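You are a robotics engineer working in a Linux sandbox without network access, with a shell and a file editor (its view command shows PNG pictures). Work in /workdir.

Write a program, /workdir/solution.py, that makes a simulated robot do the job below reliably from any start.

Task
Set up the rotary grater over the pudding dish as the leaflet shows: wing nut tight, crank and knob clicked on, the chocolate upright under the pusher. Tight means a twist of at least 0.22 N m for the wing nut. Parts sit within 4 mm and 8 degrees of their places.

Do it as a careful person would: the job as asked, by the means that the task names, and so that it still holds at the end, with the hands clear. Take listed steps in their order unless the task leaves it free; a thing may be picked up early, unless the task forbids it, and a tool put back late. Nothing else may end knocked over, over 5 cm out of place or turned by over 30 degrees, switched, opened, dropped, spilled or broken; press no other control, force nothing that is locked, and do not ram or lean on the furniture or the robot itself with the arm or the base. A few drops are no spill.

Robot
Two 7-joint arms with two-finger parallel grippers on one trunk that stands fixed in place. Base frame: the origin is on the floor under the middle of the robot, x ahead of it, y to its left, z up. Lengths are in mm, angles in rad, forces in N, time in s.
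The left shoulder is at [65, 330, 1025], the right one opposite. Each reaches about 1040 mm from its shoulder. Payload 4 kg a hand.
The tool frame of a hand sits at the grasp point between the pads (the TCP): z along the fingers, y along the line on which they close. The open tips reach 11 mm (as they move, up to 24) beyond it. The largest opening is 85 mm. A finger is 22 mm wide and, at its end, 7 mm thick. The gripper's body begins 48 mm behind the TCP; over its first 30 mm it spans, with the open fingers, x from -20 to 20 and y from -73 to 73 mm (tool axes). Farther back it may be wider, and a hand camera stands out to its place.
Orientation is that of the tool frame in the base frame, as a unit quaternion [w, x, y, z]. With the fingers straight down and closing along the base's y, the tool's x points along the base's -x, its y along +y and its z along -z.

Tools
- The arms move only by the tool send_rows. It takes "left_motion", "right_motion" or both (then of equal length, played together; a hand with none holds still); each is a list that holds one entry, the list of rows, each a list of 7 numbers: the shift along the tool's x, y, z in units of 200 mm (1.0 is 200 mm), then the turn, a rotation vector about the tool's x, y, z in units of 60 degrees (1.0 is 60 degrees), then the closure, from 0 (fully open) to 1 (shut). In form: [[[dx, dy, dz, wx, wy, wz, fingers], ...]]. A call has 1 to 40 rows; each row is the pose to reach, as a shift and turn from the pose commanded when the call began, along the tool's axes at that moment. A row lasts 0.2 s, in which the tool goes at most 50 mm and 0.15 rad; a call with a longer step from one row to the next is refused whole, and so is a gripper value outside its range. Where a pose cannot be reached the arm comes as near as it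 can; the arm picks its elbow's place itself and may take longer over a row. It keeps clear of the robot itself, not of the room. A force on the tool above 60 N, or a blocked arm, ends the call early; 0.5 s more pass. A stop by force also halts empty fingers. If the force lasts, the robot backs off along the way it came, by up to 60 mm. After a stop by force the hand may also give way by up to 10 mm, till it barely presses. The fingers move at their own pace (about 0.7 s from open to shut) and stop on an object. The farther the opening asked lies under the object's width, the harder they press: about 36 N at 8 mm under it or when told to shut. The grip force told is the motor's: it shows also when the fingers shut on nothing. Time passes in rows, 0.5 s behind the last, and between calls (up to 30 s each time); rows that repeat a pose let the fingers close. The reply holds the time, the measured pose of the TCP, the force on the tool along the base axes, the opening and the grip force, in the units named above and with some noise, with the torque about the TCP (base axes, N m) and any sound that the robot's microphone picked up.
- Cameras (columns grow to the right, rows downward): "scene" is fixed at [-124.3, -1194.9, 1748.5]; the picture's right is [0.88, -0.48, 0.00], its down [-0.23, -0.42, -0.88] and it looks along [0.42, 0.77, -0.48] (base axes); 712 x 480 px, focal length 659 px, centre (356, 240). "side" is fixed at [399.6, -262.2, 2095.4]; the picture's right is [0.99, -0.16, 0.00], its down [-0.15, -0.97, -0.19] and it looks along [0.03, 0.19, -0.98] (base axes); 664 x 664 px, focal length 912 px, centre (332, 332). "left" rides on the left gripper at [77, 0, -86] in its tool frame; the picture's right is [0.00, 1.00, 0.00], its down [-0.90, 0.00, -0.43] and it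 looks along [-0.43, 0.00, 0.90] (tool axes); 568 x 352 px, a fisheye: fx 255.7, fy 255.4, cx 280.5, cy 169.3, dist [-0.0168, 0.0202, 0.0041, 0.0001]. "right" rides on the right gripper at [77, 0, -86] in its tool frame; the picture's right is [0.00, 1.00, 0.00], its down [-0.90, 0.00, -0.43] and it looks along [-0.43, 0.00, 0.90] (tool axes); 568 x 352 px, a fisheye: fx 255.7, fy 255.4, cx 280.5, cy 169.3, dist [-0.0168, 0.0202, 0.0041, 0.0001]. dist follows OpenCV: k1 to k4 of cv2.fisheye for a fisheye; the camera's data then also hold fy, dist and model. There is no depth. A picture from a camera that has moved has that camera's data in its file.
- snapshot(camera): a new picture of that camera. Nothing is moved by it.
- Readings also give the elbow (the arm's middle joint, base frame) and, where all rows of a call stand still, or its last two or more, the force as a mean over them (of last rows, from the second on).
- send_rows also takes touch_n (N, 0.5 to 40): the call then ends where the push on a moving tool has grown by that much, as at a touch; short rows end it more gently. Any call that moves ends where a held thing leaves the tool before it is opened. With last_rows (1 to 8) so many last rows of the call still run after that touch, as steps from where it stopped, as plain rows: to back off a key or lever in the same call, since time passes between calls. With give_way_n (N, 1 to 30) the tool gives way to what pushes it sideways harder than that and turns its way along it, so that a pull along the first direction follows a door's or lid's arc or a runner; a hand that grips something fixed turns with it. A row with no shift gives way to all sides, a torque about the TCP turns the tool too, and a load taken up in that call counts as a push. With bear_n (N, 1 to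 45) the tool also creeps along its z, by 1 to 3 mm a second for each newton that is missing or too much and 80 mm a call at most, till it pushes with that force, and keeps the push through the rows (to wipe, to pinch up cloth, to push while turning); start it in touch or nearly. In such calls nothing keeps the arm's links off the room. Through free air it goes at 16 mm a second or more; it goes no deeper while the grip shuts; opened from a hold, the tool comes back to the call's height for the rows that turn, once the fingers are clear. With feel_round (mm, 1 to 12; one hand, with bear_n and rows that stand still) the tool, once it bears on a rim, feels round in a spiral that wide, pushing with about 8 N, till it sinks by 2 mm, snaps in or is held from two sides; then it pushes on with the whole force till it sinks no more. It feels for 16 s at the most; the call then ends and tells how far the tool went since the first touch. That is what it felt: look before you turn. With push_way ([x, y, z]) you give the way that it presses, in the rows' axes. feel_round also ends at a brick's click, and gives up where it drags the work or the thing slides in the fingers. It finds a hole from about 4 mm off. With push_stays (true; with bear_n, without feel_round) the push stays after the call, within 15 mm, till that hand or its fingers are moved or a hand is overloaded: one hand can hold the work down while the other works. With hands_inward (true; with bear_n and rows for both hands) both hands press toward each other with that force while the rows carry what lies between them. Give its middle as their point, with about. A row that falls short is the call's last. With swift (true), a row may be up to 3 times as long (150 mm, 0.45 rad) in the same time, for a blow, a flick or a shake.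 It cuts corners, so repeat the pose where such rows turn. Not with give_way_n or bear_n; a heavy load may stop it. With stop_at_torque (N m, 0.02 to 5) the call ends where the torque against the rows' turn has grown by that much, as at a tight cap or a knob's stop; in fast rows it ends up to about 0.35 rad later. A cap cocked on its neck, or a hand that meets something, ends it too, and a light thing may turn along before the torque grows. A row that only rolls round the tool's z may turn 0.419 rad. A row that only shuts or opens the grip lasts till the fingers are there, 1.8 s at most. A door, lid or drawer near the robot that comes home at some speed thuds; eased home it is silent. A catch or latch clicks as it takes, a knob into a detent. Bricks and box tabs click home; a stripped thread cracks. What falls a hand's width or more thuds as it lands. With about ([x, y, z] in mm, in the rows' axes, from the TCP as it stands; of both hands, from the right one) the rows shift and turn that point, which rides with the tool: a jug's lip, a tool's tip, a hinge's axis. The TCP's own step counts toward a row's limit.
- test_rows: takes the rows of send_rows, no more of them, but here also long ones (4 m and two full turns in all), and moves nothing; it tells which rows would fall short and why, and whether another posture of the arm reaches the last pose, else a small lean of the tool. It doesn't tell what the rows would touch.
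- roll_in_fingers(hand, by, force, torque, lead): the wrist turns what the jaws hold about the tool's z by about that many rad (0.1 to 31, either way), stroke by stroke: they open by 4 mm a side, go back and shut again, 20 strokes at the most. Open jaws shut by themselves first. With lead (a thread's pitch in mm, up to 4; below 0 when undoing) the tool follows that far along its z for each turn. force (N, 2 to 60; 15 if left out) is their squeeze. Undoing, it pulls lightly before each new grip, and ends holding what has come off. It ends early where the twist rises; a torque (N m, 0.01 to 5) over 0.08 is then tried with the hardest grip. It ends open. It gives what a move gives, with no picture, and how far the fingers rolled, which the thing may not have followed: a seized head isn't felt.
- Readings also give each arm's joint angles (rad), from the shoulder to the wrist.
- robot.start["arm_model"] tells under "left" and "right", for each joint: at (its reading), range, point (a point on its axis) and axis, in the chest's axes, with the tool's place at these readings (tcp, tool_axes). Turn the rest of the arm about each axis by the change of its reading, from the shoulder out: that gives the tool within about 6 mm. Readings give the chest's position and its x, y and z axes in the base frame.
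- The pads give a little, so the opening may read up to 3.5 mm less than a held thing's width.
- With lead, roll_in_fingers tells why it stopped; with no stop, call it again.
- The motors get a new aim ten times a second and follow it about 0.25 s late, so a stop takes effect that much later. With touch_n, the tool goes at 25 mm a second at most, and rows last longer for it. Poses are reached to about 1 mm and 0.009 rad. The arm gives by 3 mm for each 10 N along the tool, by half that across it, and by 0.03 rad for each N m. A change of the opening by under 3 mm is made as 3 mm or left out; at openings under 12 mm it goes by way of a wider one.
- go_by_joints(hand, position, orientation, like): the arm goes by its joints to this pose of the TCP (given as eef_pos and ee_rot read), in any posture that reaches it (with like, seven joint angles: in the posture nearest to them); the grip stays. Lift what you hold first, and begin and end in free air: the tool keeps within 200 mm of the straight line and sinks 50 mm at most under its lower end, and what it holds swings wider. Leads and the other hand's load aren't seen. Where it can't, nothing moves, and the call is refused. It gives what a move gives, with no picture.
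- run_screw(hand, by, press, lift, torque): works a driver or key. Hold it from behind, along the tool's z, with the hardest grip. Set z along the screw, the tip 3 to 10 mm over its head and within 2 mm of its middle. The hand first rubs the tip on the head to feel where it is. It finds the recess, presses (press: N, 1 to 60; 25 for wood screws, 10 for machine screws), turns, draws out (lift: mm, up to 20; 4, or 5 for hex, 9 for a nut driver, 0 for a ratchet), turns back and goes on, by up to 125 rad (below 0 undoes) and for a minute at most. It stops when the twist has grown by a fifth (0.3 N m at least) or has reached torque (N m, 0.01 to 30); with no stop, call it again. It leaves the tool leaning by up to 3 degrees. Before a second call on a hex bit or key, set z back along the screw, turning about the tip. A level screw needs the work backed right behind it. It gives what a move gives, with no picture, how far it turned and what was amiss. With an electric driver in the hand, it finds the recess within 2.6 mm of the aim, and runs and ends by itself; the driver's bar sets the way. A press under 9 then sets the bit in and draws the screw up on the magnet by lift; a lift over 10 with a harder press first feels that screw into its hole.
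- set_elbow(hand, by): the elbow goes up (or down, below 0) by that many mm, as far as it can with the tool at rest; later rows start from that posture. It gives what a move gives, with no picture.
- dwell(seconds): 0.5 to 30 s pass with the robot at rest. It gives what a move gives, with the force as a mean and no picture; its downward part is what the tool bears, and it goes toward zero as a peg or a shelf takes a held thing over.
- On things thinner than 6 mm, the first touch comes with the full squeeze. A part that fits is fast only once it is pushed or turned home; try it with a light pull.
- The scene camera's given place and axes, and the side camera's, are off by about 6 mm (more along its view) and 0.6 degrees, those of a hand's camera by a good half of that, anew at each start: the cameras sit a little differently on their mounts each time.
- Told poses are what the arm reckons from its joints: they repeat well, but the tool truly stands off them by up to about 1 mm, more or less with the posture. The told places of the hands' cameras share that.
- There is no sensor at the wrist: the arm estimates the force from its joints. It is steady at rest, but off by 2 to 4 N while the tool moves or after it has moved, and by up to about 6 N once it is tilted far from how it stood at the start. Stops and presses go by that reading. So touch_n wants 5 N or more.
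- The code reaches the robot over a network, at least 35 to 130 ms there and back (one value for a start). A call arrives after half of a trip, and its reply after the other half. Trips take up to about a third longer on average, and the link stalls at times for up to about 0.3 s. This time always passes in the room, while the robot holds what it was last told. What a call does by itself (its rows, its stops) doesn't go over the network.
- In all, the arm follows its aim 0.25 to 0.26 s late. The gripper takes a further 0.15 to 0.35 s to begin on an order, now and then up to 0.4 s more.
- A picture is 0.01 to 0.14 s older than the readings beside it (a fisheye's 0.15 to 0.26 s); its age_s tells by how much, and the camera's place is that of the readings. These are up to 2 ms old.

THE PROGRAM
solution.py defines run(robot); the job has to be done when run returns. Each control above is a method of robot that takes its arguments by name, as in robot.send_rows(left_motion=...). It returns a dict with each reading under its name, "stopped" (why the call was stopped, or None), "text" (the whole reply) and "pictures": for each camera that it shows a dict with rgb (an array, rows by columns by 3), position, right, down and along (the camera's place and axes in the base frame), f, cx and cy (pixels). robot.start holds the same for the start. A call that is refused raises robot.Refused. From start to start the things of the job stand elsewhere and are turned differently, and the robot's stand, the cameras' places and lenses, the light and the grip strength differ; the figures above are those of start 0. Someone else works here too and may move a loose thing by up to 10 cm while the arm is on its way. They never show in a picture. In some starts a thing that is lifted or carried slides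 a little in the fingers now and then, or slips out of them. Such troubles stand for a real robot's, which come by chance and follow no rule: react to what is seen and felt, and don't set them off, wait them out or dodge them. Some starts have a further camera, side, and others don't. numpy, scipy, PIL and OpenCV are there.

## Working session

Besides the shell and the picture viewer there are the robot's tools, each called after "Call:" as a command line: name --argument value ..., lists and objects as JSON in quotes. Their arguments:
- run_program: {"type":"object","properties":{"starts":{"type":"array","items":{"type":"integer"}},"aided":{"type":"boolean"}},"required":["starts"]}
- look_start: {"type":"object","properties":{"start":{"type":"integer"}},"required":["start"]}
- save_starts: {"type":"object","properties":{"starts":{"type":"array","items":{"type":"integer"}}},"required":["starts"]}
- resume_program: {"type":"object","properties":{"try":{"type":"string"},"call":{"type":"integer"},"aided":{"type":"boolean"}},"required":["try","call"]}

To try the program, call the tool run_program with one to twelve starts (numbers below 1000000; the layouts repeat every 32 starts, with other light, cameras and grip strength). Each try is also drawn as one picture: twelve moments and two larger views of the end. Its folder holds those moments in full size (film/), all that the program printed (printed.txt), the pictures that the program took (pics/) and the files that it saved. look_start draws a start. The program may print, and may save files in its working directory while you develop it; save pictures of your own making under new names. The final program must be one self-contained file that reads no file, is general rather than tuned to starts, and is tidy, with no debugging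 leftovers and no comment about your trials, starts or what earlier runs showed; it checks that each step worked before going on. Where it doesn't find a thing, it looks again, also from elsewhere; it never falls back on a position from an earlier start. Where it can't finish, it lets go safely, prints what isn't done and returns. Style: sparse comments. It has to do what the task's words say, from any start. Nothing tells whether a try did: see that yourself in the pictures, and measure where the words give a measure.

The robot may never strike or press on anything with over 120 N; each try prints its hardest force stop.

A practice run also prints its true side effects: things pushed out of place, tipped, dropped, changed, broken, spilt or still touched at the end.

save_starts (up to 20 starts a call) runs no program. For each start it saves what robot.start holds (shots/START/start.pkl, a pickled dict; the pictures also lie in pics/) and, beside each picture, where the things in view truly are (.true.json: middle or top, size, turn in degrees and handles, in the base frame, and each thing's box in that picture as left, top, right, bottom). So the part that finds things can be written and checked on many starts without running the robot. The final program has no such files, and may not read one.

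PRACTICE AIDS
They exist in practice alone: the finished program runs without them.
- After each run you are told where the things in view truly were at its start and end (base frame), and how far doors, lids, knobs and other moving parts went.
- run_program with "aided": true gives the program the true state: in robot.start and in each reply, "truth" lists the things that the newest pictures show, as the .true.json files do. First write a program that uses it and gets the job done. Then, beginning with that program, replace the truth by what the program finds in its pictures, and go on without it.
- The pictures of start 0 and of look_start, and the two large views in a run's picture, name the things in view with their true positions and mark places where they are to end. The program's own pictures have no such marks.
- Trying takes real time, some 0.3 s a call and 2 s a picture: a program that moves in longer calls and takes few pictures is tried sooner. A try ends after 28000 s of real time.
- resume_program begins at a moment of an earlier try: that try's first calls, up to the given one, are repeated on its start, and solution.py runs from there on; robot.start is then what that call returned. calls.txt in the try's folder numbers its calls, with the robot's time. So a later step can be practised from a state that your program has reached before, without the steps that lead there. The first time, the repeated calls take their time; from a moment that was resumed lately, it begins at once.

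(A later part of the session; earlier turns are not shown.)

View /workdir/runs/043_start75/film.png

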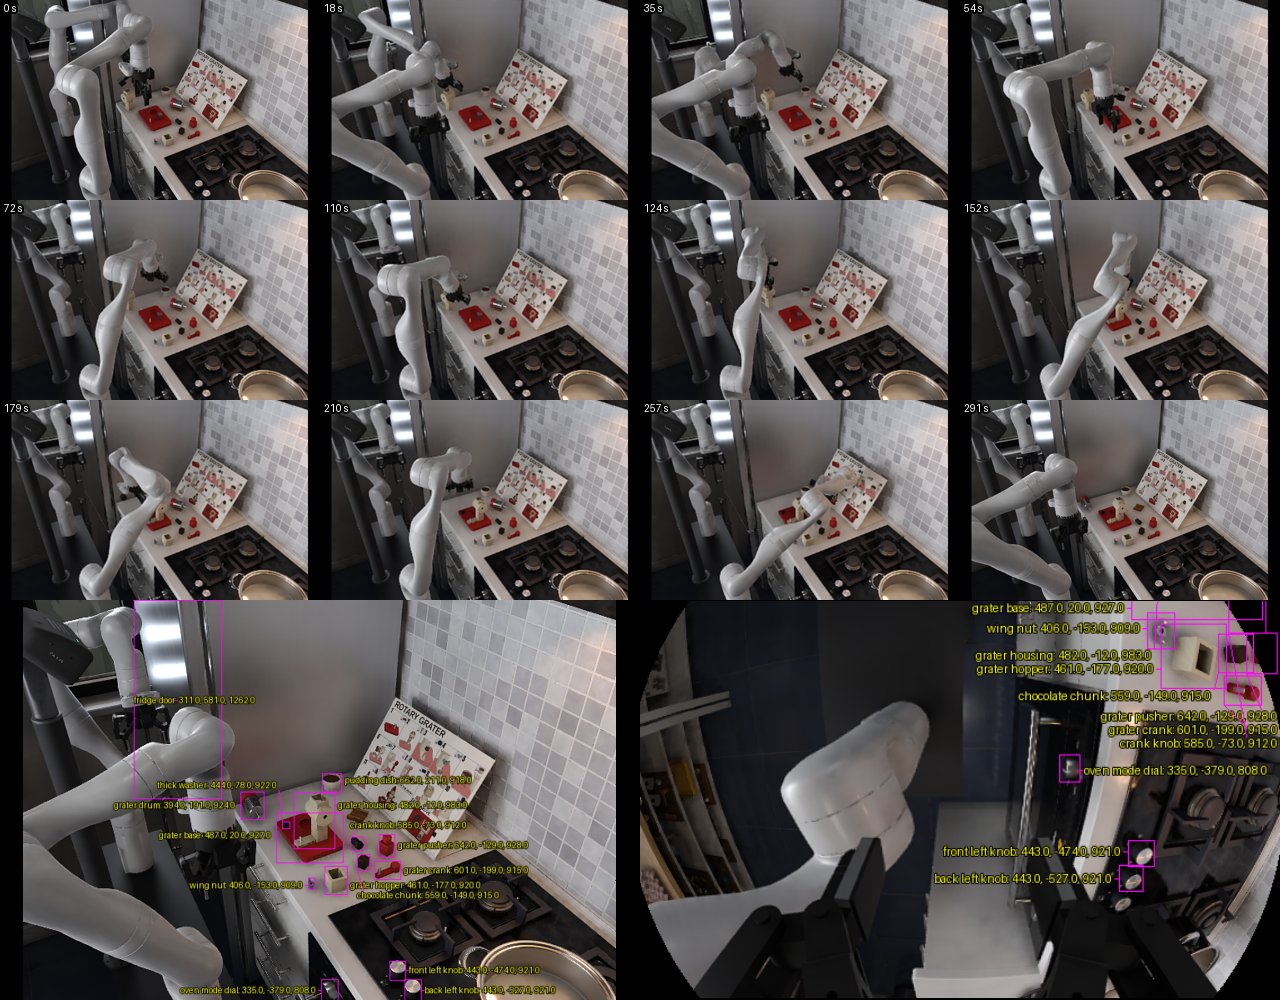

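```bash
cd /workdir && cat mont.py | head -30; sed -n 75,148p runs/043_start75/calls.txt | tr '\n' ';'; cat src/c_parts.py
```

```text
import sys,cv2,numpy as np
def mont(ims,cols,out=None):
    h=max(i.shape[0] for i in ims); w=max(i.shape[1] for i in ims)
    rows=(len(ims)+cols-1)//cols
    M=np.zeros((rows*h,cols*w,3),np.uint8)
    for k,i in enumerate(ims):
        M[k//cols*h:k//cols*h+i.shape[0],k%cols*w:k%cols*w+i.shape[1]]=i
    if out: cv2.imwrite(out,M)
    return M
if __name__=='__main__':
    out=sys.argv[1]; cols=int(sys.argv[2]); sc=float(sys.argv[3])
    mont([cv2.resize(cv2.imread(f),None,fx=sc,fy=sc,interpolation=cv2.INTER_CUBIC if sc>1 else cv2.INTER_AREA) for f in sys.argv[4:]],cols,out)
75 160.4 s send_rows;76 161.4 s dwell;77 161.5 s snapshot;78 163.2 s send_rows;79 165.7 s send_rows;80 167.3 s send_rows;81 168.8 s send_rows;82 169.7 s go_by_joints;83 171.3 s go_by_joints;84 172.8 s go_by_joints;85 174.2 s go_by_joints;86 175.5 s go_by_joints;87 177.1 s go_by_joints;88 178.7 s send_rows;89 180.9 s send_rows;90 183.0 s send_rows;91 188.9 s go_by_joints;92 194.6 s go_by_joints;93 195.7 s dwell;94 195.7 s snapshot;95 198.0 s go_by_joints;96 199.1 s dwell;97 199.1 s snapshot;98 202.6 s go_by_joints;99 206.1 s go_by_joints;100 207.1 s dwell;101 207.4 s snapshot;102 210.0 s send_rows;103 212.4 s go_by_joints;104 213.6 s go_by_joints;105 216.3 s go_by_joints;106 217.3 s dwell;107 217.4 s snapshot;108 218.7 s send_rows;109 220.3 s go_by_joints;110 223.4 s go_by_joints;111 226.2 s go_by_joints;112 228.0 s go_by_joints;113 229.0 s dwell;114 229.1 s snapshot;115 230.3 s send_rows;116 231.2 s go_by_joints;117 232.2 s dwell;118 232.3 s snapshot;119 243.8 s send_rows;120 245.4 s go_by_joints;121 247.6 s go_by_joints;122 248.6 s send_rows;123 249.6 s dwell;124 249.7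 s snapshot;125 251.4 s send_rows;126 254.0 s send_rows;127 255.7 s send_rows;128 257.3 s send_rows;129 258.3 s go_by_joints;130 259.6 s go_by_joints;131 261.0 s go_by_joints;132 262.3 s go_by_joints;133 263.6 s go_by_joints;134 264.9 s go_by_joints;135 265.7 s go_by_joints;136 266.7 s dwell;137 266.8 s snapshot;138 267.8 s send_rows;139 269.3 s send_rows;140 271.8 s send_rows;141 273.6 s send_rows;142 275.1 s send_rows;143 277.3 s send_rows;144 279.5 s send_rows;145 280.6 s dwell;146 280.6 s snapshot;147 288.4 s go_by_joints;148 290.8 s go_by_joints;

# ---------------------------------------------------------------- the parts (mm; each goes into its place along its -z)

COUNTER = 900
PLATE = 18
PIN = 52.2
POST, STUD, RECESS = shift(29.7, 16, PLATE), shift(29.7, -42.2, PLATE), shift(-37.2, 15.3, PLATE)
AXLE = shift(z=89.5) @ turn(EY, 90)
DOWN = turn(EY, 180)


def base_fittings():
    stud = lathe((2.9, -1), (2.9, 22.6), (2, 24.6), n=12)
    return box(22, 22, -1, 35).at(POST) + stud.at(STUD) + rim(24.8, 0, 32).at(RECESS)


def housing_mesh():
    barrel = lathe((25.4, 27), (25.4, -28.1), (28.2, -28.1), (28.2, 33.1), (6.1, 33.1), (6.1, 27), n=32).at(AXLE)
    outer, inner = rect(40.4, 35.2), rect(33.7, 29)
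    neck = loft((outer, 108), (outer, 129.7), (inner, 129.7), (inner, 113))
    tab = box(27.3, 60.3, 0, 6.5).at(shift(y=-41.8)) + rim(3.7, 6.5, 12).at(shift(y=-58.2))
    return box(32.4, 32.2, 0, 63.5) + barrel + neck + tab


def nut_mesh():
    outline = np.array([[7.4, 4], [15, 6], [17, 8], [17, 16.7], [15, 18.7], [11, 18.7], [9, 16.7], [7.4, 11.3]])
    wing = loft((outline, -1.7), (outline, 1.7)).at(turn(EX, 90))
    return lathe((3.1, 0), (8, 0), (8, 11.3), (3.1, 11.3), (3.1, 0), n=16) + wing + wing.at(turn(EZ, 180))


def crank_mesh():
    hub = lathe((12.4, 0), (12.4, 17.3), (11, 19.8))
    return hub + box(60, 15.7, 0, 6.9, 6).at(shift(30)) + lathe((4, 6), (4, 30), n=12).at(shift(PIN))


def hopper_mesh():
    outer, skirt, inner = rect(47.1, 42.1), rect(42.8, 37.8), rect(33.7, 28.5)
    return loft((inner, 10), (skirt, 10), (skirt, 0), (outer, 0), (outer, 40.3), (inner, 40.3), (inner, 10))


MESH = {
    "base": box(180, 124, 1.8, PLATE, 14) + base_fittings(),
    "housing": housing_mesh(),
    "washer": lathe((3.45, 0), (10.8, 0), (10.8, 7.8), (3.45, 7.8), (3.45, 0)),
    "nut": nut_mesh(),
    "dish": lathe((23.2, 0), (24.3, 9.9), (28.55, 21.7), (28.65, 36.6), (26.7, 36.6), (26.7, 30.4), n=32),
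    "drum": lathe((4.55, 0), (4.55, 22.8), (20, 22.8), (22.7, 25.6), (22.7, 78.3), (26.2, 78.3), (26.2, 96), (18.7, 96), (18.7, 50), n=32),
    "rest": box(48, 48, 0, 13),
    "crank": crank_mesh(),
    "knob": lathe((4.6, 12), (4.6, 0), (10.5, 0), (10.5, 22.5), (12.25, 29.4), (10.75, 34.7)),
    "hopper": hopper_mesh(),
    "chocolate": box(22.4, 22.4, 0, 30),
    "pusher": box(31.1, 26.2, 0, 36) + lathe((7, 35), (7, 42.6), (12.6, 42.6), (12.7, 53), (9.2, 56)),
}


def surface_points(mesh, spacing=4):
    points = []
    for a, b, c in mesh.tris:
        n = int(max(np.linalg.norm(b - a), np.linalg.norm(c - a)) / spacing * 1.5) + 1
        i, j = np.triu_indices(n + 1)
        points.append(a + np.outer(i, b - a) / n + np.outer(n - j, c - a) / n)
    points = np.concatenate(points)
    return points[np.unique(np.round(points / spacing), axis=0, return_index=True)[1]]


CLOUD = {name: surface_points(mesh) for name, mesh in MESH.items()}
CENTRE = {name: P.mean(0) * ((1, 1, 1) if name in ("housing", "crank") else EZ) for name, P in CLOUD.items()}
CENTRE["washer"], CENTRE["chocolate"] = 3.9 * EZ, 15 * EZ
RADIUS = {name: np.linalg.norm(P - CENTRE[name], axis=1).max() for name, P in CLOUD.items()}


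def spins(n):
    return [turn(EZ, 360 * k / n) for k in range(n)]


SPINS = {name: spins(n) for name, n in dict(housing=1, washer=24, nut=2, dish=24, drum=24, crank=1, knob=24,
                                            hopper=2, chocolate=4, pusher=2).items()}
ALIKE = SPINS | {name: SPINS[name] + [T @ shift(z=height) @ DOWN for T in SPINS[name]]
                 for name, height in (("washer", 7.8), ("chocolate", 30))}


@cache
def rests(name):
    """The poses in which a part can lie on a flat top, with its centre above the origin; the usual one first."""
    hull = ConvexHull(MESH[name].tris.reshape(-1, 3))
    a, b, c = hull.points[hull.simplices.T]
    faces = hull.equations[np.argsort(-np.linalg.norm(np.cross(b - a, c - a), axis=1), kind="stable")]
    heights = -(faces[:, :3] @ CENTRE[name] + faces[:, 3])
    feet = CENTRE[name] + heights[:, None] * faces[:, :3]
    stable = (feet @ faces[:, :3].T + faces[:, 3]).max(1) < 0.2
    found = [(EX, 29)] if name == "drum" else [(-EZ, CENTRE[name][2])]
    for down, height in zip(faces[stable, :3], heights[stable]) if name in ALIKE else ():
        if all(angle(down, S[:3, :3] @ d) > 14 or abs(height - h) > 2.5 for d, h in found for S in ALIKE[name]):
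            found.append((down, height))
    return [shift(z=h) @ pose(R=Rotation.align_vectors([-EZ], [d])[0].as_matrix()) @ pose(-CENTRE[name]) for d, h in found]


def cloud(at):
    return np.concatenate([np.zeros((1, 3))] + [apply(T, CLOUD[name]) for name, T in at.items()])


def scene(at):
    meshes = [MESH[name].at(T) for name, T in at.items()]
    return sum(meshes[1:], meshes[0])


# ---------------------------------------------------------------- the hand (tool frame)

EYE = shift(76.7, 0, -86) @ turn(EY, -25.5) @ turn(EZ, 90)


def tip_reach(opening):
    return 11 + 0.945 * (np.sqrt(57.1 ** 2 - (opening / 2 - 4.9) ** 2) - 43)


@cache
def hand_boxes(opening):
    """(low corner, high corner) of the boxes that enclose the hand, the fingers first."""
    tip, y = tip_reach(opening), opening / 2
    knuckle, knee = 62 + 0.15 * opening, 62 + 0.3 * opening
    side = [((-11, y, tip - 38), (11, y + 7.5, tip)),
            ((-16, y, tip - 52), (16, y + 31, tip - 38)),
            ((-20, y / 2, -50), (20, (y + 31 + knuckle) / 2, tip - 52)),
            ((-20, 0, -knee - 8), (20, knuckle, -50))]
    mirrored = [((a[0], -b[1], a[2]), (b[0], -a[1], b[2])) for a, b in side]
    body = [((-20, -40, -100), (20, 40, -48)), ((-39, -25, -310), (39, 25, -100)), ((-25, -39, -310), (25, 39, -100)),
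            ((-56, -17, -123), (-30, 17, -81)), ((60, -17, -118), (101, 17, -79)), ((38, -46, -163), (83, 46, -139))]
    return np.array([b for pair in zip(side, mirrored) for b in pair] + body, float)


def hand_screen(opening):
    """Triangles of what the hand hides from its own camera."""
    boxes = hand_boxes(opening)[:9] + np.array([[-1.2], [1.2]])
    return np.concatenate([box(*(b - a)[:2], a[2], b[2]).at(shift(*(a + b)[:2] / 2)).tris for a, b in boxes])


def finger_mesh():
    """The edges of the fully open fingers that the hand's camera shows best."""
    a, b, c, d = vec(11, 49.04, 7.06), vec(11, 44.16, 6.5), vec(11, 41.11, 6.88), vec(-11, 42.82, 10.46)
    e, f, g = vec(-11, 42.75, -29), vec(11, 44.11, -27.09), vec(11, 49.77, -27.17)
    spans = [(a, c, 0.12, 0.88)] * 4 + [(c, d, 0.12, 0.85), (f, g, 0.1, 0.9)] * 2 + [(d, e, 0.1, 0.6), (b, f, 0.05, 0.9), (a, g, 0.03, 0.25)]
    edges = np.array([[p + s0 * (q - p), p + s1 * (q - p)] for p, q, s0, s1 in spans])
    edges = np.r_[edges, edges * vec(1, -1, 1)]
    return Mesh(np.zeros((0, 3, 3)), edges, np.tile([EX, -EX], (len(edges), 1, 1)))


def hand_clearance(T, opening, points):
    """Distance of the nearest point from the hand at T; the fingers may come 3 mm nearer than the rest."""
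    P = apply(inv(T), points)
    P = P[(np.abs(P[:, 0] - 22) < 95) & (np.abs(P[:, 1]) < 100) & (P[:, 2] < 40)].astype(np.float32)
    if not len(P):
        return 15
    boxes = hand_boxes(opening).astype(np.float32)
    out = np.maximum(boxes[:, :1] - P, P - boxes[:, 1:])
    free = np.sqrt((np.maximum(out, 0) ** 2).sum(2).min(1))
    return min(15, np.where(free > 0, free + 3 * (np.arange(len(free)) < 2), -5).min())


@cache
def hand_corners(opening):
    boxes = hand_boxes(opening)
    return np.stack([boxes[:, k, range(3)] for k in np.ndindex(2, 2, 2)], 1)
```

```bash
cd /workdir && cat src/h_plan.py
```

```text
# ---------------------------------------------------------------- ways to take a part and bring it to its place

def across(heading, height):
    return shift(z=height) @ turn(EZ, heading + 90) @ DOWN


def endwise(height):
    return shift(z=height) @ turn(EX, 90)


# the tool's pose in the part, the width there, how far the pads may reach beyond, cost
PINCHES = {
    "housing": [(across(90, 122), 35.2, 9, 0), (across(0, 124), 40.4, 5, 10), (across(90, 89.5), 56.4, 15, 20),
                (across(90, 42), 32.2, 15, 20), (across(0, 42), 32.4, 15, 20)],
    "washer": [(across(0, 5.5), 21.6, 4.2, 0)],
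    "nut": [(across(90, 6), 16, 4.7, 0), (across(0, 13), 34, 9, 12)],
    "dish": [(across(0, 29), 57.3, 10, 0)],
    "drum": [(across(0, 90), 52.4, 11, 0)],
    "crank": [(across(90, 11), 24.8, 9.5, 0), (endwise(9.9), 19.8, 8, 10)] + [(across(a, 13.5), 24.8, 5, 5) for a in (0, 30, 60, 120, 150)],
    "knob": [(across(0, 26), 24.5, 8, 0), (endwise(17.5), 34.7, 15, 15)],
    "hopper": [(across(90, 29), 42.1, 12, 0), (across(0, 29), 47.1, 12, 0)],
    "chocolate": [(across(0, 25), 22.4, 5, 0)],
    "pusher": [(across(90, 29), 26.2, 6, 0), (across(0, 29), 31.1, 6, 0)],
}
PLAY = 12

# in the leaflet's order: what a part sits on, its pose there, how far before that it starts its way in,
# and how far short of it the part may stop when it has gone in
Seat = namedtuple("Seat", "parent pose lead slack")
SEATS = {
    "housing": Seat("base", POST, 48, 5),
    "washer": Seat("base", STUD @ shift(z=6.6), 30, 8),
    "nut": Seat("base", STUD @ shift(z=20.6), 18, 2.5),
    "dish": Seat("base", RECESS @ shift(z=-9.5), 27, 4),
    "drum": Seat("housing", AXLE @ shift(z=49.5) @ DOWN, 88, 4),
    "crank": Seat("housing", AXLE @ shift(z=34.5), 28, 7),
    "knob": Seat("crank", shift(PIN, 0, 7.5), 35, 7),
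    "hopper": Seat("housing", shift(z=119), 24, 4),
    "chocolate": Seat("housing", shift(z=140), 30, 5),
    "pusher": Seat("housing", shift(z=142.5), 29, 5),
}
CLICKED = ("crank", "knob")

Goal = namedtuple("Goal", "pose out cost")
Plan = namedtuple("Plan", "cost arm name width held pick goal poses postures")


def pinches(name, T):
    """The pinches for a part at T; a wing nut that has fallen over is taken by its wing tips, just above the top."""
    if name != "nut" or T[2, 2] > 0.9 or abs(T[2, 0]) > 0.5:
        return PINCHES[name]
    x, y, z = apply(T, (0, 0, 12))
    return PINCHES[name] + [(inv(T) @ shift(x, y) @ across(heading(T[:3, 0]), z), 34, z - apply(T, CLOUD[name])[:, 2].min() - 1.3, 12)]


def earlier(name):
    return list(SEATS)[:list(SEATS).index(name)]


def later(name):
    return list(SEATS)[list(SEATS).index(name) + 1:]


def seat_of(name, at, loose):
    parent = SEATS[name].parent
    return (seat_of(parent, at, loose) if parent in loose else at[parent]) @ SEATS[name].pose


def seat_goals(name, at, loose):
    T = seat_of(name, at, loose)
    cost = -30 if name == "chocolate" else 0  # the fingers always come close to the hopper's rim
    ways = [(S, cost) for S in SPINS[name]]
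    if name == "nut":  # it bottoms after whole turns, and has to do so where the fingers can bear on its wings' faces
        ways = [(S @ turn(EZ, a), 8 * (a in (-60, 45))) for S in SPINS[name] for a in range(-60, 46, 15)]
    return [Goal(T @ S, T[:3, 2] * SEATS[name].lead, cost) for S, cost in ways]


def pinch(frame, tilt, width, room):
    """The tool's pose in a part's frame; a tilt above 0 brings the hand's camera over the part."""
    down = vec(-np.sin(np.radians(tilt)), 0, np.cos(np.radians(tilt)))
    tip = tip_reach(width)
    middle, corner = vec(0, 0, tip - 9), vec(-11 * np.clip(tilt / 20, -1, 1), 0, tip)
    reach = 11 * abs(down[0]) + 9 * max(down[2], 0)
    spot = middle
    if abs(tilt) < 80 and reach > room:
        spot = middle + (corner - middle) * min(1, (reach - room) / ((corner - middle) @ down))
    return frame @ turn(EY, tilt) @ pose(-spot)


def lean(T):
    return angle(T[:3, 2], -EZ)


def awkward(T, free):
    """Cost of a tool pose with so much room round the hand: leaning, with the camera low, or in a tight spot."""
    return 0.06 * lean(T) + 8 * max(0, -T[2, 0]) + 60 / max(free - 3, 0.5) - 5


def upward(T):
    return [moved(T, h * EZ) for h in (0, 20, 40, 60)]


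def way_in(T, out):
    return [T, T @ shift(z=-30), moved(T, out / 2)] + upward(moved(T, out))[:3]


class Planner:
    """Plans for one part among the things `at` their poses; `holder` is the arm that has it already."""

    def __init__(self, cell, name, at, holder=None, mounted=()):
        self.cell, self.name, self.start, self.holder = cell, name, at[name], holder
        self.others = cloud({k: T for k, T in at.items() if k != name})
        self.loose = cKDTree(cloud({k: T for k, T in at.items() if k != name and k in cell.loose and k not in mounted}))
        self.bare = {arm: cell.space(arm, self.others, hand_balls(50), alone=True) for arm in cell.arms}
        self.known = {}

    def room_for(self, poses, opening):
        if not any(arm.chain.within_reach(poses[0]) for arm in self.cell.arms):
            return 0
        corners = np.array([apply(T, hand_corners(opening)[2:]) for T in poses])
        free = min(room_gap(self.cell.walls, corners).min() - 4, corners[..., 2].min() - COUNTER + 1)
        for T in poses:
            if free > 4:
                free = min(free, hand_clearance(T, opening, self.others))
        return free

    def picks(self, G, width):
        """(cost, tool pose, the part in the tool's frame) for the pinch G on each like side of the part."""
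        own = apply(self.start, CLOUD[self.name])
        for S in ALIKE[self.name]:
            T = self.start @ S @ G
            if T[2, 2] > -0.3 or abs(T[2, 1]) > 0.72:
                continue
            tips = np.r_[hand_corners(width)[:2], hand_corners(width + PLAY)[:2]]
            back = max(0, COUNTER + 1.2 - apply(T, tips)[..., 2].min()) / -T[2, 2]
            T = T @ shift(z=-back)
            free = self.room_for(upward(T), width + PLAY) if back < 7 else 0
            if free > 4 and min(hand_clearance(A, width + PLAY, own) for A in upward(T)[:2]) > 3:
                yield awkward(T, free) + back + 10 * T[2, 1] ** 2, T, inv(G @ shift(z=-round(back, 1)))

    def places(self, held, width, goals):
        for goal in goals:
            T = goal.pose @ inv(held)
            free = self.room_for(way_in(T, goal.out), width + PLAY - 3) if T[2, 2] < -0.03 else 0
            if free > 4:
                yield awkward(T, free) + goal.cost, goal

    def open_to_part(self, goal):
        swept = [apply(moved(goal.pose, s * goal.out), CLOUD[self.name]) for s in (0, 0.5, 1)]
        return self.loose.query(np.concatenate(swept), distance_upper_bound=7)[0].min() > 6

    def grips(self):
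        """(cost, width, tool pose, the part in the tool's frame) for all ways to take the part."""
        if self.holder:
            return [(0, round(self.holder.opening), self.holder.T, self.holder.held)]
        return [(cost + c, width, T, held)
                for frame, width, room, cost in pinches(self.name, self.start)
                for flip in ((0, 180) if len(SPINS[self.name]) == 1 else (0,))
                for tilt in range(-170, 171, 10)
                for c, T, held in self.picks(pinch(frame @ turn(EZ, flip), tilt, width, room), width)]

    def options(self, goals):
        goals, places, found = [goal for goal in goals if self.open_to_part(goal)], {}, []
        for cost, width, T, held in self.grips() if goals else ():
            key = (held.round(1) + 0).tobytes()
            if key not in places:
                places[key] = list(self.places(held, width, goals))
            for c, goal in places[key]:
                turned = 3 - np.trace((T @ held)[:3, :3].T @ goal.pose[:3, :3])
                found.append((cost + c + turned, width, T, held, goal))
        return sorted(found, key=lambda option: option[0])

    def carry(self, space, pick, held, goal, long_way):
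        """Tool poses that lift the part, take it low across the counter and bring it before its place."""
        first, last = moved(pick @ held, 40 * EZ), moved(goal.pose, goal.out)
        spin, way = rotvec(last @ inv(first)), last[:3, 3] - first[:3, 3]
        if long_way:
            spin = spin - 2 * np.pi * unit(spin)
        lifts, found = np.arange(0, 221, 20), []
        spare = max(0, 8 - (room_gap(space.room, apply(first @ inv(held), space.hand[:, :3])) - space.hand[:, 3]).min())
        for bend in (0, 70, -70, 140, -140):
            n = int(max(np.hypot(np.linalg.norm(way), 2.3 * bend) / 70, np.linalg.norm(spin) / 0.45)) + 1
            s = np.linspace(0, 1, 3 * n + 1)[:, None]
            track = first[:3, 3] + s * way + 4 * s * (1 - s) * bend * unit(np.cross(EZ, way))
            if bend and not self.cell.over_counter(track[1:-1], 20).all():
                continue
            line = np.array([pose(p, rot(t * spin) @ first[:3, :3]) @ inv(held) for p, t in zip(track, s)])
            grid = np.array([shift(z=h) for h in lifts]) @ line[:, None]
            free = (space.hand_room(grid, spare) > 7) & space.chain.within_reach(grid)
            stretches = [free[max(k - 3, 0):k + 4].all(0) for k in range(0, len(line), 3)]
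            if all(stretch.any() for stretch in stretches):
                poses = [column[stretch.argmax()] for column, stretch in zip(grid[::3], stretches)]
                found.append((np.mean([(T @ held)[2, 3] for T in poses]) + 0.15 * abs(bend), poses + [line[-1]]))
                if found[-1][0] < track[:, 2].mean() + 35:
                    break
        return min(found, key=lambda f: f[0])[1] if found else None

    def stage(self, arm, T):
        key = arm.side, T.round(1).tobytes()
            self.known[key] = self.bare[arm].postures(T, 14)

    def best(self, goals, also=None, effort=120):
        """The easiest plan that brings the part to one of the goals, or None."""
        best, tries = None, 0
        for cost, width, pick, held, goal in self.options(goals):
            if tries > effort or best and (cost > best.cost or tries > 10):
                break
            for arm in [self.holder] if self.holder else self.cell.arms:
                ends = [(arm.q[None], np.zeros(1)) if self.holder else self.stage(arm, pick)]
                if len(ends[0][0]):
                    ends.append(self.stage(arm, goal.pose @ inv(held)))
                if not len(ends[-1][0]) or best and cost + sum(c.min() for _, c in ends) > best.cost:
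                    continue
                tries += 1
                space = self.cell.space(arm, self.others, hand_balls(width, apply(held, CLOUD[self.name])), alone=True)
                for long_way in (False, True) if gap(pick @ held, goal.pose)[1] > 100 else (False,):
                    poses = self.carry(space, pick, held, goal, long_way)
                    if poses is None:
                        continue
                    stages = [space.postures(T, 14) for T in poses[:-1]] + [self.stage(arm, poses[-1])]
                    postures, strain = space.thread([ends[0], *stages, ends[1]], arm.q)
                    plan = Plan(cost + strain + 12 * self.cell.setbacks[self.name, arm], arm, self.name, width, held, pick, goal, poses, postures)
                    if plan.cost < (best.cost if best else np.inf) and (also is None or also(plan)):
                        best = plan
        return best


def in_the_way(plan, at):
    """The things, nearest first, that the plan's hand or part comes close to."""
    poses = upward(plan.pick) + way_in(plan.goal.pose @ inv(plan.held), plan.goal.out)
    swept = cKDTree(np.concatenate([apply(T @ plan.held, CLOUD[plan.name]) for T in poses[4:]]))
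    free = {}
    for name, T in at.items():
        P = apply(T, CLOUD[name])
        free[name] = min(swept.query(P)[0].min() - 2, *(hand_clearance(A, plan.width + PLAY, P) for A in poses))
    return sorted((name for name in free if free[name] < 8), key=free.get)


def disc(middle, radius):
    return np.concatenate([np.c_[middle[:2] + circle(r), np.full(24, COUNTER)] for r in np.linspace(10, radius, 5)])


def swept(plan):
    """Points of the hand and the part where they pass low over the counter."""
    poses = upward(plan.pick) + way_in(plan.goal.pose @ inv(plan.held), plan.goal.out)
    P = np.concatenate([apply(T, np.r_[hand_corners(plan.width + PLAY).reshape(-1, 3), apply(plan.held, CLOUD[plan.name])]) for T in poses])
    return P[P[:, 2] < COUNTER + 75]


def wrench(base, swing, tilt):
    """The tool's pose on the wing nut, swung round the stud from the side away from the post."""
    return base @ STUD @ shift(z=16.5) @ turn(EZ, swing - 90) @ DOWN @ turn(EY, tilt) @ shift(7.5, 0, -2 - tip_reach(16))


def backing(drum):
    """(cost, tool pose) in which two fingers, 36 mm apart, rest against the end of the drum's collar."""
    along = heading(-drum[:3, 2])
    for roll, tilt, flip in product((0, 20, -20, 40, -40), (0, 20, 40), (0, 180)):
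        R = turn(EZ, along + 180) @ turn(EX, roll) @ DOWN @ turn(EY, tilt) @ turn(EZ, flip)
        T = pose(apply(drum, (0, 0, 96))) @ R @ shift(z=(3 if tilt else 12) - tip_reach(36))
        depth = apply(inv(drum) @ T, hand_corners(36)[:2])[..., 2].min() - 96
        yield abs(roll) / 8 + tilt / 8, moved(T, -depth * drum[:3, 2])
```

```bash
cd /workdir && P=runs/043_start75/pics; ls $P | grep png | tr '\n' ' '; ./py mont.py /tmp/m.png 3 1 $P/098_right.png $P/118_right.png $P/122_right.png $P/126_right.png $P/133_right.png $P/141_right.png $P/145_right.png $P/152_right.png $P/166_right.png
```

```text
000_left.png 000_right.png 000_scene.png 000_side.png 012_left.png 022_left.png 028_left.png 040_right.png 043_right.png 047_right.png 051_right.png 054_right.png 061_right.png 069_right.png 082_right.png 090_right.png 098_right.png 118_right.png 122_right.png 126_right.png 133_right.png 141_right.png 145_right.png 152_right.png 166_right.png 176_right.png 
```

View /tmp/m.png

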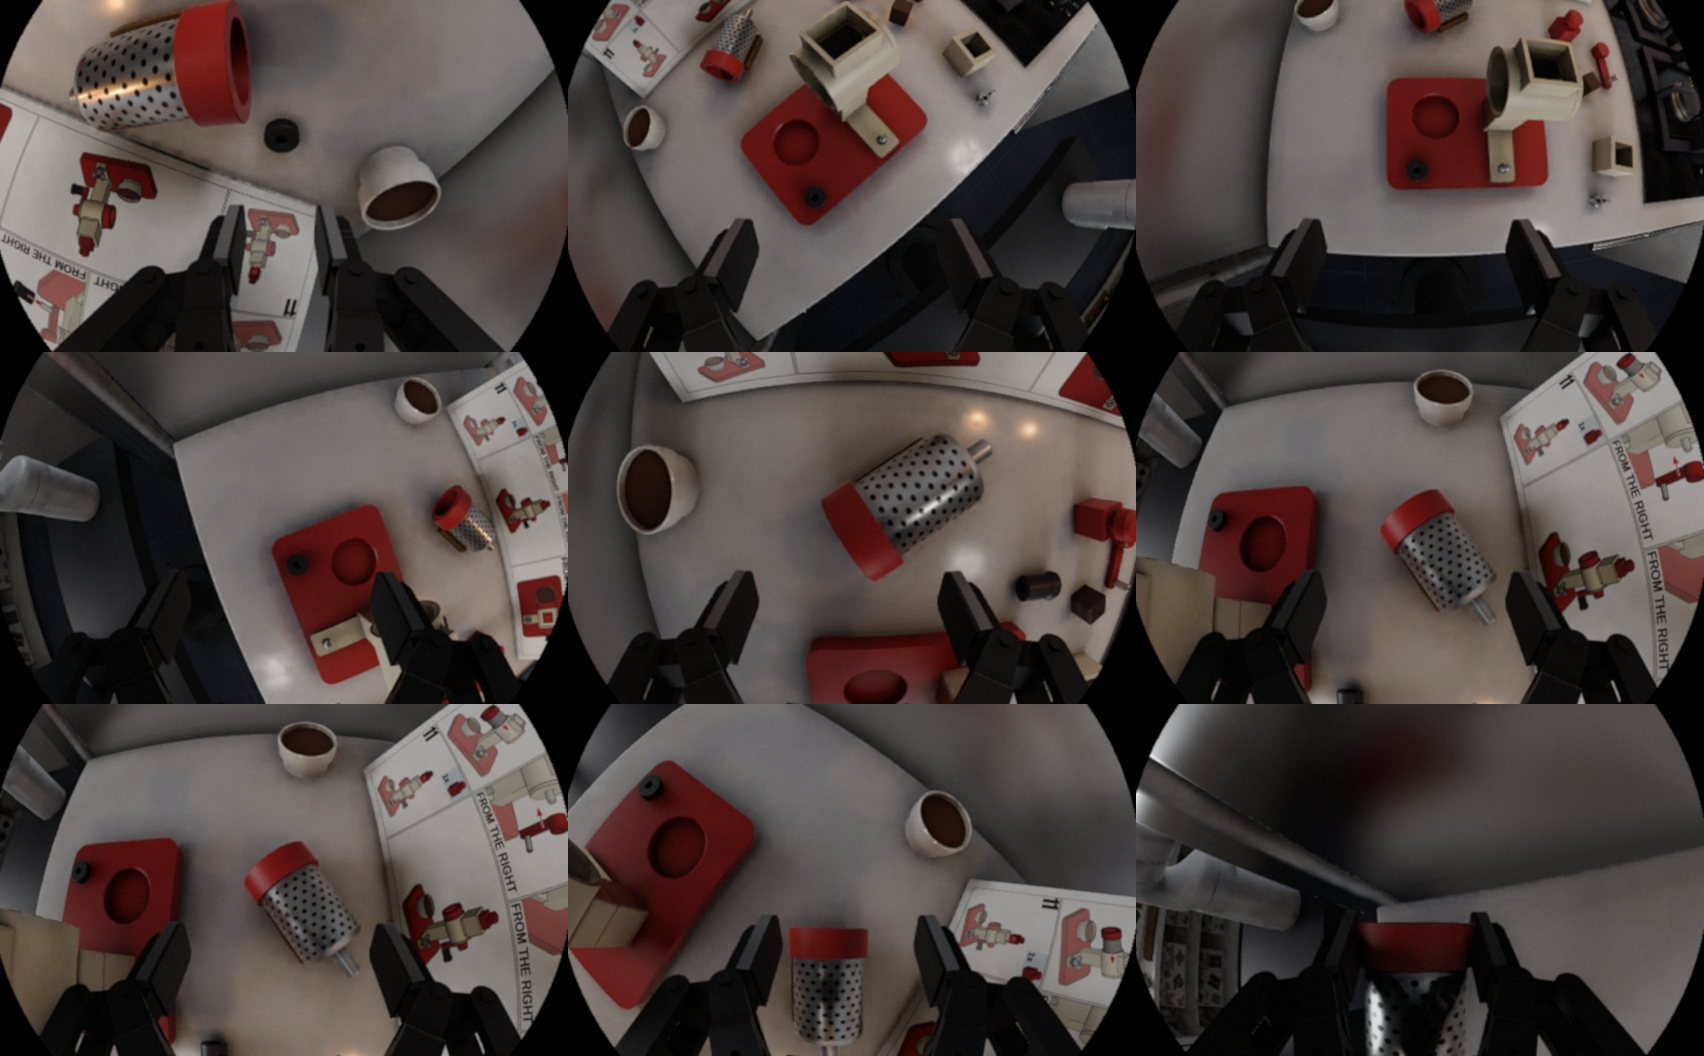

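```bash
cd /workdir && cat src/d_see.py; cat dev.py
```

```text
# ---------------------------------------------------------------- fitting a part to pictures

ON_COUNTER, TUMBLED = vec(15, 15, 0.2, 0.01, 0.01, 15), vec(5, 5, 2, 8, 8, 8)
FINE, WIDE = (3, 2, 1.5, 1.5), (8, 6, 4, 3, 2, 1.5, 1.5)
Match = namedtuple("Match", "pose share length")


def share(match):
    return match.share


def nudge(d):
    """Pose of a small shift (mm) and turn (degrees)."""
    return pose(d[:3], rot(np.radians(d[3:6])))


def fit(views, mesh, T0, spread, frame=None, screens=None, reaches=WIDE, focus=np.inf):
    """Lay the mesh's edges on those in the pictures. `spread` says how far the pose may be off along the axes
    of `frame`; edges within `focus` mm of it count most. Gives the pose, the share of the edges that the
    pictures bear out, and the length of the outline in sight."""
    frame = pose(T0[:3, 3]) if frame is None else frame
    local, x = inv(frame) @ T0, np.zeros(6)

    def place(x):
        return frame @ nudge(x) @ local

    for reach in reaches:
        T, seen = place(x), []
        for i, view in enumerate(views):
            idx, s, normal, outline = view.edge_points(mesh, T, screens[i] if screens else ())
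            if len(idx):
                P = mesh.edges[idx, 0] * (1 - s) + mesh.edges[idx, 1] * s
                uv = view.project(apply(T, P))
                to_end = np.linalg.norm(view.project(apply(T, mesh.edges[idx])) - uv[:, None], axis=2).min(1)
                offset, strength = view.find_edges(uv, normal, reach, np.clip(to_end, 1, 5))
                seen.append((view, P, normal, uv + offset[:, None] * normal, strength, outline))
        if sum(s[5].sum() for s in seen) < 8:
            return Match(T0, 0, 0)

        def residual(x):
            T = place(x)
            return np.concatenate([((view.project(apply(T, P)) - goal) * normal).sum(1) for view, P, normal, goal, *_ in seen])

        strength, outline = (np.concatenate([s[k] for s in seen]) for k in (4, 5))
        r = residual(x)
        J = np.stack([(residual(x + 0.01 * e) - r) / 0.01 for e in np.eye(6)], 1)
        far = np.linalg.norm(apply(inv(frame) @ T, np.concatenate([s[1] for s in seen])), axis=1)
        depth = np.concatenate([np.linalg.norm(apply(T, P) - view.T[:3, 3], axis=1) for view, P, *_ in seen])
        worth = np.minimum(depth / 100, 1) ** 3 / (1 + (far / focus) ** 2)
        trust = strength ** 2 / (strength ** 2 + 25) * np.where(outline, 1, 0.5) * worth
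        step = np.zeros(6)
        for _ in range(6):
            w = trust / (1 + ((r + J @ step) / (0.45 * reach)) ** 2) ** 2
            step = -np.linalg.solve(J.T @ (J * w[:, None]) + np.diag(2 / spread ** 2), J.T @ (w * r) + 2 * x / spread ** 2)
        x = x + step
    borne_out = (np.abs(r + J @ step) < np.maximum(1, 130 / depth)) & (strength > 2.5)
    weights = np.where(outline, 1, 0.3) * worth
    return Match(place(x), weights @ borne_out / (weights.sum() + 5), outline @ worth)


def camera_mount(pictures):
    """How a hand's camera truly sits, from pictures of its open fingers; None if they don't show well."""
    views, mesh = [View(pic) for pic in pictures], finger_mesh()
    for view in views:
        view.told = EYE
    best = Match(None, 0, 0)
    for x, y, z in [(0, 0, 0), *product((-3, 3), (0, -3, 3), (0, -6, 6))]:
        best = max(best, fit(views, mesh, shift(x, y, z), vec(5, 5, 5, 0.25, 0.25, 0.25)), key=share)
        if best.share > 0.9:
            break
    return inv(EYE) @ inv(best.pose) @ EYE if best.share > 0.75 else None


def camera_lean(views, at):
    """The mount, turned about the fingertips so that the things too lie where the pictures show them."""
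    mesh, tips, turns = scene(at), shift(z=5), [np.zeros(3)]
    for view in views:
        frame = view.told @ inv(EYE) @ tips
        match = fit([view], mesh, np.eye(4), vec(0.3, 0.3, 0.3, 0.6, 0.6, 0.6), frame, [[view.screen]])
        turns += [rotvec(inv(frame) @ match.pose @ frame)] * 2 * int(match.share > 0.5)
    return inv(EYE) @ tips @ pose(R=rot(-np.mean(turns, 0))) @ inv(tips) @ EYE @ views[0].mount


# ---------------------------------------------------------------- finding things

def plane(xs, ys, z):
    return np.stack([*np.meshgrid(xs, ys, indexing="ij"), np.full((len(xs), len(ys)), z)], -1)


def find_hob(views):
    """The front left corner of the dark hob in the light counter, or None."""
    P = plane(np.arange(100, 1000, 2), np.arange(-900, 500, 2), COUNTER + 2)
    X, Y, _ = plane(np.arange(-100, 101, 2), np.arange(-100, 101, 2), 0).transpose(2, 0, 1)
    hob = (X > 0) & (Y < 0)
    outside, inside = (X > -40) & ~hob & (np.maximum(-X, Y) < 30), hob & (np.minimum(X, -Y) < 30)
    pattern = (outside / outside.sum() - inside / inside.sum()).astype(np.float32)
    score = 0
    for view in views:
        uv = view.project(P)
        bright = np.clip((view.sample(view.channels, uv)[..., 0] - 55) / 25, -1, 1) * view.sees(uv)
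        score = score + np.maximum(cv2.filter2D(bright, -1, pattern) - 1, 0) ** 2
    return P.reshape(-1, 3)[score.argmax(), :2] if score.max() > 0.3 else None


@cache
def level_edges(name, k):
    """Points and directions of the level edges that a part in its k-th rest shows from above."""
    mesh, T, edges = MESH[name], rests(name)[k], []
    for S in spins(4):
        C = S @ turn(EX, 22) @ turn(EZ, 20) @ shift(z=1000) @ DOWN
        view = View(dict(rgb=np.full((300, 300, 3), 99), position=C[:3, 3], right=C[:3, 0], down=C[:3, 1], along=C[:3, 2],
                         f=1000, cx=150, cy=150))
        idx, s, _, _ = view.edge_points(mesh, T, step=1.5)
        a, b = apply(T, mesh.edges[idx, 0]), apply(T, mesh.edges[idx, 1])
        edges.append(np.c_[a + s * (b - a), unit(b - a)])
    edges = np.concatenate(edges)
    edges = np.random.default_rng(0).permutation(edges[np.abs(edges[:, 5]) < 0.4])[:130]
    return edges[:, :3], np.degrees(np.arctan2(edges[:, 4], edges[:, 3]))


class Scan:
    """For each place above the counter and each of eight directions: how well the views agree on a level edge there,
    the known things aside."""

    def __init__(self, views, low, high, known):
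        self.xs, self.ys = np.arange(low[0], high[0], 2), np.arange(low[1], high[1], 2)
        points = cloud(known)
        masks = [view.blind(points) for view in views]
        turns = np.exp(-2j * np.pi * np.arange(8) / 8).astype(np.complex64)[:, None, None]
        self.votes = []
        for z in range(0, 153, 4):
            P, total, count = plane(self.xs, self.ys, COUNTER + z).astype(np.float32), 0, 0.7
            for view, mask in zip(views, masks):
                uv = view.project(P)
                seen, flat = view.sees(uv, mask), view.sample(view.channels, uv)
                slope = cv2.Sobel(flat, -1, 0, 1) + 1j * cv2.Sobel(flat, -1, 1, 0)
                total = total - seen * (slope ** 2).sum(2) / ((np.abs(slope) ** 2).sum(2) + 600)
                count = count + seen
            self.votes.append(np.pad((100 * (turns * total).real / count).astype(np.int8), ((0, 0), (60, 60), (60, 60))))

    def guesses(self, name, k, height):
        """(score, pose) wherever the part might lie in its k-th rest on a top so high."""
        P, directions = level_edges(name, k)
        rest, (n, m), found = rests(name)[k], (len(self.xs), len(self.ys)), []
        period = 360 / (len(SPINS.get(name, "1")) if abs(rest[2, 2]) > 0.99 else 1)
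        for yaw in np.arange(0, period, max(2, 170 / RADIUS[name])):
            A = shift(z=height) @ turn(EZ, yaw)
            cells = np.round(apply(A, P) / vec(2, 2, 4)).astype(int) + (60, 60, 0)
            score = np.zeros((n, m), np.int16)
            for (i, j, z), way in zip(cells, np.round((directions + yaw) / 22.5).astype(int) % 8):
                score += self.votes[z][way, i:i + n, j:j + m]
            for _ in range(8):
                i, j = np.unravel_index(score.argmax(), score.shape)
                found.append((score[i, j] / len(P) / 100, shift(self.xs[i], self.ys[j], COUNTER) @ A @ rest))
                score[max(i - 6, 0):i + 7, max(j - 6, 0):j + 7] = 0
        return found


def centre(name, T):
    return apply(T, CENTRE[name])


def apart(name, A, B):
    """Distance (mm) and turn (degrees) between two poses of a part, its like sides aside."""
    return np.linalg.norm(centre(name, A) - centre(name, B)), min(gap(A @ S, B)[1] for S in ALIKE.get(name, [np.eye(4)]))


def top_under(name, T):
    return COUNTER + PLATE * (apply(T, CLOUD[name])[:, 2].min() > COUNTER + PLATE / 2)


def resting(name, T, top=COUNTER):
    """The pose nearest to T in which the part rests on a top so high."""
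    down = -T[2, :3]
    options = [rest @ S for rest in rests(name)[name == "drum":] for S in ALIKE[name]]
    rest = min(options, key=lambda A: angle(-A[2, :3], down))
    R = rot(np.radians(angle(-rest[2, :3], down)) * unit(np.cross(T[:3, :3] @ -rest[2, :3], -EZ))) @ T[:3, :3]
    return pose(vec(*centre(name, T)[:2], top + centre(name, rest)[2]) - R @ CENTRE[name], R)


# the ranges of redness and of lightness
RED, GREY, BLACK = ((0.2, 1), (0, 200)), ((-1, 0.3), (30, 200)), ((-1, 0.3), (0, 68))
COLOURS = dict(base=RED, housing=GREY, washer=BLACK, nut=GREY, dish=((-1, 0.5), (0, 200)), drum=((-1, 0.45), (30, 200)),
               crank=RED, knob=BLACK, hopper=GREY, chocolate=((-1, 0.42), (0, 68)), pusher=RED)


def right_colour(views, name, T, at):
    samples = [np.zeros((0, 2))]
    for view, hiding in zip(views, screens(views, name, T, at)):
        P = apply(T, CLOUD[name][::3])
        uv = view.project(P)[None]
        seen = view.sees(uv)
        for tris in hiding[1:]:
            seen &= ~hidden(P, tris, view.T[:3, 3])
        r, g, _ = view.sample(view.rgb, uv)[seen].T
        samples.append(np.c_[(r - g) / (r + g + 1), view.sample(view.channels, uv)[seen][:, 0]])
    samples = np.concatenate(samples)
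    if not len(samples):
        return False
    low, high = np.transpose(COLOURS[name])
    colour = np.median(samples, 0)
    return bool(((low < colour) & (colour < high)).all())


def stands(name, T, at):
    """Is the counter or the base's plate under the part?"""
    if top_under(name, T) == COUNTER:
        return True
    return "base" in at and (np.abs(apply(inv(at["base"]), centre(name, T))[:2]) < (92, 64)).all()


def overlap(name, T, at):
    """Does the part at T stand where one of the others is?"""
    P = apply(T, CLOUD[name])
    for other, A in at.items():
        if other != name and np.linalg.norm(centre(name, T) - centre(other, A)) < RADIUS[name] + RADIUS[other]:
            if (cKDTree(apply(A, CLOUD[other])).query(P)[0] < 3.5).mean() > 0.45:
                return True
    return False


def screens(views, name, T, at):
    """For each view, the triangles of whatever may hide the part."""
    found = []
    for view in views:
        eye = view.T[:3, 3]
        sight = centre(name, T) - eye
        found.append([view.screen])
        for other, A in at.items():
            d = centre(other, A) - eye
            along = np.clip(d @ sight / (sight @ sight), 0, 1)
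            if other != name and np.linalg.norm(d - along * sight) < RADIUS[other] + along * RADIUS[name]:
                found[-1].append(apply(A, MESH[other].tris))
    return found


def refit(views, name, T, at, spread=ON_COUNTER, reaches=FINE):
    return fit(views, MESH[name], T, spread, pose(centre(name, T)), screens(views, name, T, at), reaches)


def polish(views, name, match, at, spread=ON_COUNTER):
    """The best of several fits that begin round the match."""
    middle, steps = pose(centre(name, match.pose)), np.diag([2.5, 2.5, 0, 0, 0, 6])
    for d, sign in product([steps[0], steps[1], steps[5]] + [2.3 * steps[5]] * (name == "nut"), (1, -1)):
        if match.share < 0.85:
            match = max(match, refit(views, name, middle @ nudge(sign * d) @ inv(middle) @ match.pose, at, spread), key=share)
    return match


def search(scan, views, name, at, ways, ruled_out, tries):
    """The best match for a part among the things `at` their poses, for these ways to lie (rest, height of the top)."""
    guesses = sorted((g for way in ways for g in scan.guesses(name, *way)), key=lambda g: -g[0])
    tried, matches = list(ruled_out), [Match(None, 0, 0)]
    for score, T in guesses:
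        if len(matches) > tries or score < 0.1:
            break
        if any(far < 7 and turned < 25 for far, turned in (apart(name, T, A) for A in tried)):
            continue
        tried.append(T)
        if stands(name, T, at) and right_colour(views, name, T, at) and not overlap(name, T, at):
            match = refit(views, name, T, at)
            matches += [match] * int(match.length > 1.5 * RADIUS[name])
    return polish(views, name, max(matches, key=share), at) if len(matches) > 1 else matches[0]


def how_it_lies(views, name, spot, at):
    """The best match for a part near the spot, whichever way it may have fallen."""
    reach = RADIUS[name] + 25
    scan = Scan(views, spot - reach, spot + reach, {k: T for k, T in at.items() if k != "base"})
    ways = product(range(len(rests(name))), (0, PLATE))
    matches = [search(scan, views, name, at, [way], [], max(5, 400 / RADIUS[name])) for way in ways]
    T = max(matches, key=share).pose
    if T is None:
        return matches[0]
    middle = pose((CLOUD[name].min(0) + CLOUD[name].max(0)) / 2)
    for axis, degrees in product((EX, EY, EZ), (90, 180, 270)):
        rival = resting(name, T @ middle @ turn(axis, degrees) @ inv(middle), top_under(name, T))
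        matches.append(polish(views, name, refit(views, name, rival, at, reaches=WIDE), at))
    best = sorted((match for match in matches if match.share), key=share)[-3:]
    leaning = [refit(views, name, match.pose, at, TUMBLED, WIDE[1:]) for match in best]
    return max(best + [match._replace(share=match.share - 0.1) for match in leaning], key=share)
import glob,pickle,json,sys
for f in sorted(glob.glob('/workdir/src/[a-z]_*.py')): exec(compile(open(f).read(),f,'exec'))
from mont import mont
np.set_printoptions(precision=2,suppress=True,linewidth=160)
def step6(d): return pose(d[:3],rot(np.asarray(d[3:])/57.3))
def overlay(v,items,c=None,w=120,out=360,gam=0.7,screens=()):
    if c is None: c=v.project(apply(items[0][1],(items[0][0].tris.reshape(-1,3).min(0)+items[0][0].tris.reshape(-1,3).max(0))/2))
    sc=out/w
    M=np.array([[sc,0,out/2-sc*c[0]],[0,sc,out/2-sc*c[1]]])
    im=cv2.warpAffine(np.ascontiguousarray(v.pic['rgb'][...,::-1]),M,(out,out),flags=cv2.INTER_CUBIC)
    im=(255*(im/255.)**gam).astype(np.uint8)
    for m,T in items:
        idx,s,n,o=v.edge_points(m,T,screens,step=max(1,5/sc))
        P=m.edges[idx,0]+s*(m.edges[idx,1]-m.edges[idx,0])
        for q,oo in zip(v.project(apply(T,P))*sc+M[:,2],o):
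            cv2.circle(im,(int(q[0]*16),int(q[1]*16)),10,(0,255,0) if oo else (255,255,0),-1,cv2.LINE_AA,4)
    return im
def shapefit(views,build,p0,fixed=(),iters=(6,4,3,2,2,1.5,1.5),mount=None,prior=3.,quiet=False,screens=()):
    """build(p)->(mesh,T); p dict; keys m0..m5 = mount of all views"""
    p=dict(p0); keys=[k for k in p if k not in fixed]
    def setm(p):
        if 'm0' in p:
            for v in views: v.mount=step6([p[f'm{i}'] for i in range(6)])
    for reach in iters:
        setm(p); m,T=build(p); obs=[]
        for v in views:
            idx,s,n,o=v.edge_points(m,T,screens)
            if len(idx)==0: continue
            P=m.edges[idx,0]+s*(m.edges[idx,1]-m.edges[idx,0]); uv=v.project(apply(T,P))
            d,st=v.find_edges(uv,n,reach); obs.append((v,idx,s,n,uv+d[:,None]*n,st/(st+5)))
        def res(p):
            setm(p); m,T=build(p)
            return np.concatenate([((v.project(apply(T,m.edges[idx,0]+s*(m.edges[idx,1]-m.edges[idx,0])))-q)*n).sum(1) for v,idx,s,n,q,w in obs])
        w0=np.concatenate([o[-1] for o in obs]); r=res(p)
        J=np.stack([(res({**p,k:p[k]+0.01})-r)/0.01 for k in keys],1); dx=np.zeros(len(keys))
        off=np.array([p[k]-p0[k] for k in keys])
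        for _ in range(6):
            e=r+J@dx; w=w0/(1+(e/(0.25*reach))**2)**2
            H=J.T@(J*w[:,None])+np.eye(len(keys))*10/prior**2
            dx=-np.linalg.solve(H,J.T@(w*r)+off*10/prior**2)
        for k,d in zip(keys,dx): p[k]+=d
    setm(p)
    if not quiet: print('n',len(r),'med',np.median(abs(e)).round(2),{k:round(float(v),2) for k,v in p.items()})
    return p
def load(run,pref=''):
    run=str(run); d=glob.glob(f'/workdir/runs/{int(run.split(":")[0]):03d}_start{run.split(":")[1] if ":" in run else "*"}')[0]
    if glob.glob(d+'/shots.pkl'): S=pickle.load(open(d+'/shots.pkl','rb'))
    else:
        S=[]
        with open(d+'/log.pkl','rb') as f:
            while f.peek(1): S.append(pickle.load(f))
    def mk(s):
        c=s['cam']
        return View(s['pic'],s.get('mount'),apply(s[c],hand_screen(s['op'][c=='right'])) if c in('left','right') else None)
    return [(s,mk(s)) for s in S if s['tag'].startswith(pref)]
def start(s): return pickle.load(open(f'/workdir/shots/{s}/start.pkl','rb'))
def truth(s):
    T={}
    for f in glob.glob(f'/workdir/shots/{s}/pics/*.true.json'):
        for t in json.load(open(f))['things']: T[t['name']]=t
    return T
def stand(s):
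    T=truth(s)
    for n,c in (('small burner cap',(569,-452)),('fridge door',(311,531)),('oven mode dial',(335,-429)),('front left knob',(443,-524))):
        if n in T: return np.array(T[n]['centre'][:2])-c
    return {2:vec(50,50),25:vec(50,100)}[s]
def rectify(v,x0,x1,y0,y1,z=900,res=1.):
    X,Y=np.meshgrid(np.arange(x1,x0,-res),np.arange(y1,y0,-res),indexing='ij')
    P=np.stack([X,Y,0*X+z],-1); uv=v.project(P); ok=v.shows(uv,1)&(apply(inv(v.T),P)[...,2]>0)
    return (v.sample(v.rgb,uv)*ok[...,None])[...,::-1].astype(np.uint8).copy()
def wire(v,lines,sc=1.5):
    im=cv2.resize(np.ascontiguousarray(v.pic['rgb'][...,::-1]),None,fx=sc,fy=sc,interpolation=cv2.INTER_CUBIC); im=(255*(im/255.)**0.75).astype(np.uint8)
    for a,b in lines:
        P=np.linspace(a,b,40); ok=apply(inv(v.T),P)[:,2]>10
        if ok.sum()>1: cv2.polylines(im,[((v.project(P[ok])+0.5)*sc).astype(np.int32)],False,(0,255,0),1)
    return im
def boxlines(lo,hi):
    import itertools
    C=[np.array(c,float) for c in itertools.product(*zip(lo,hi))]
    return [(a,b) for i,a in enumerate(C) for b in C[i+1:] if (a!=b).sum()==1]
```

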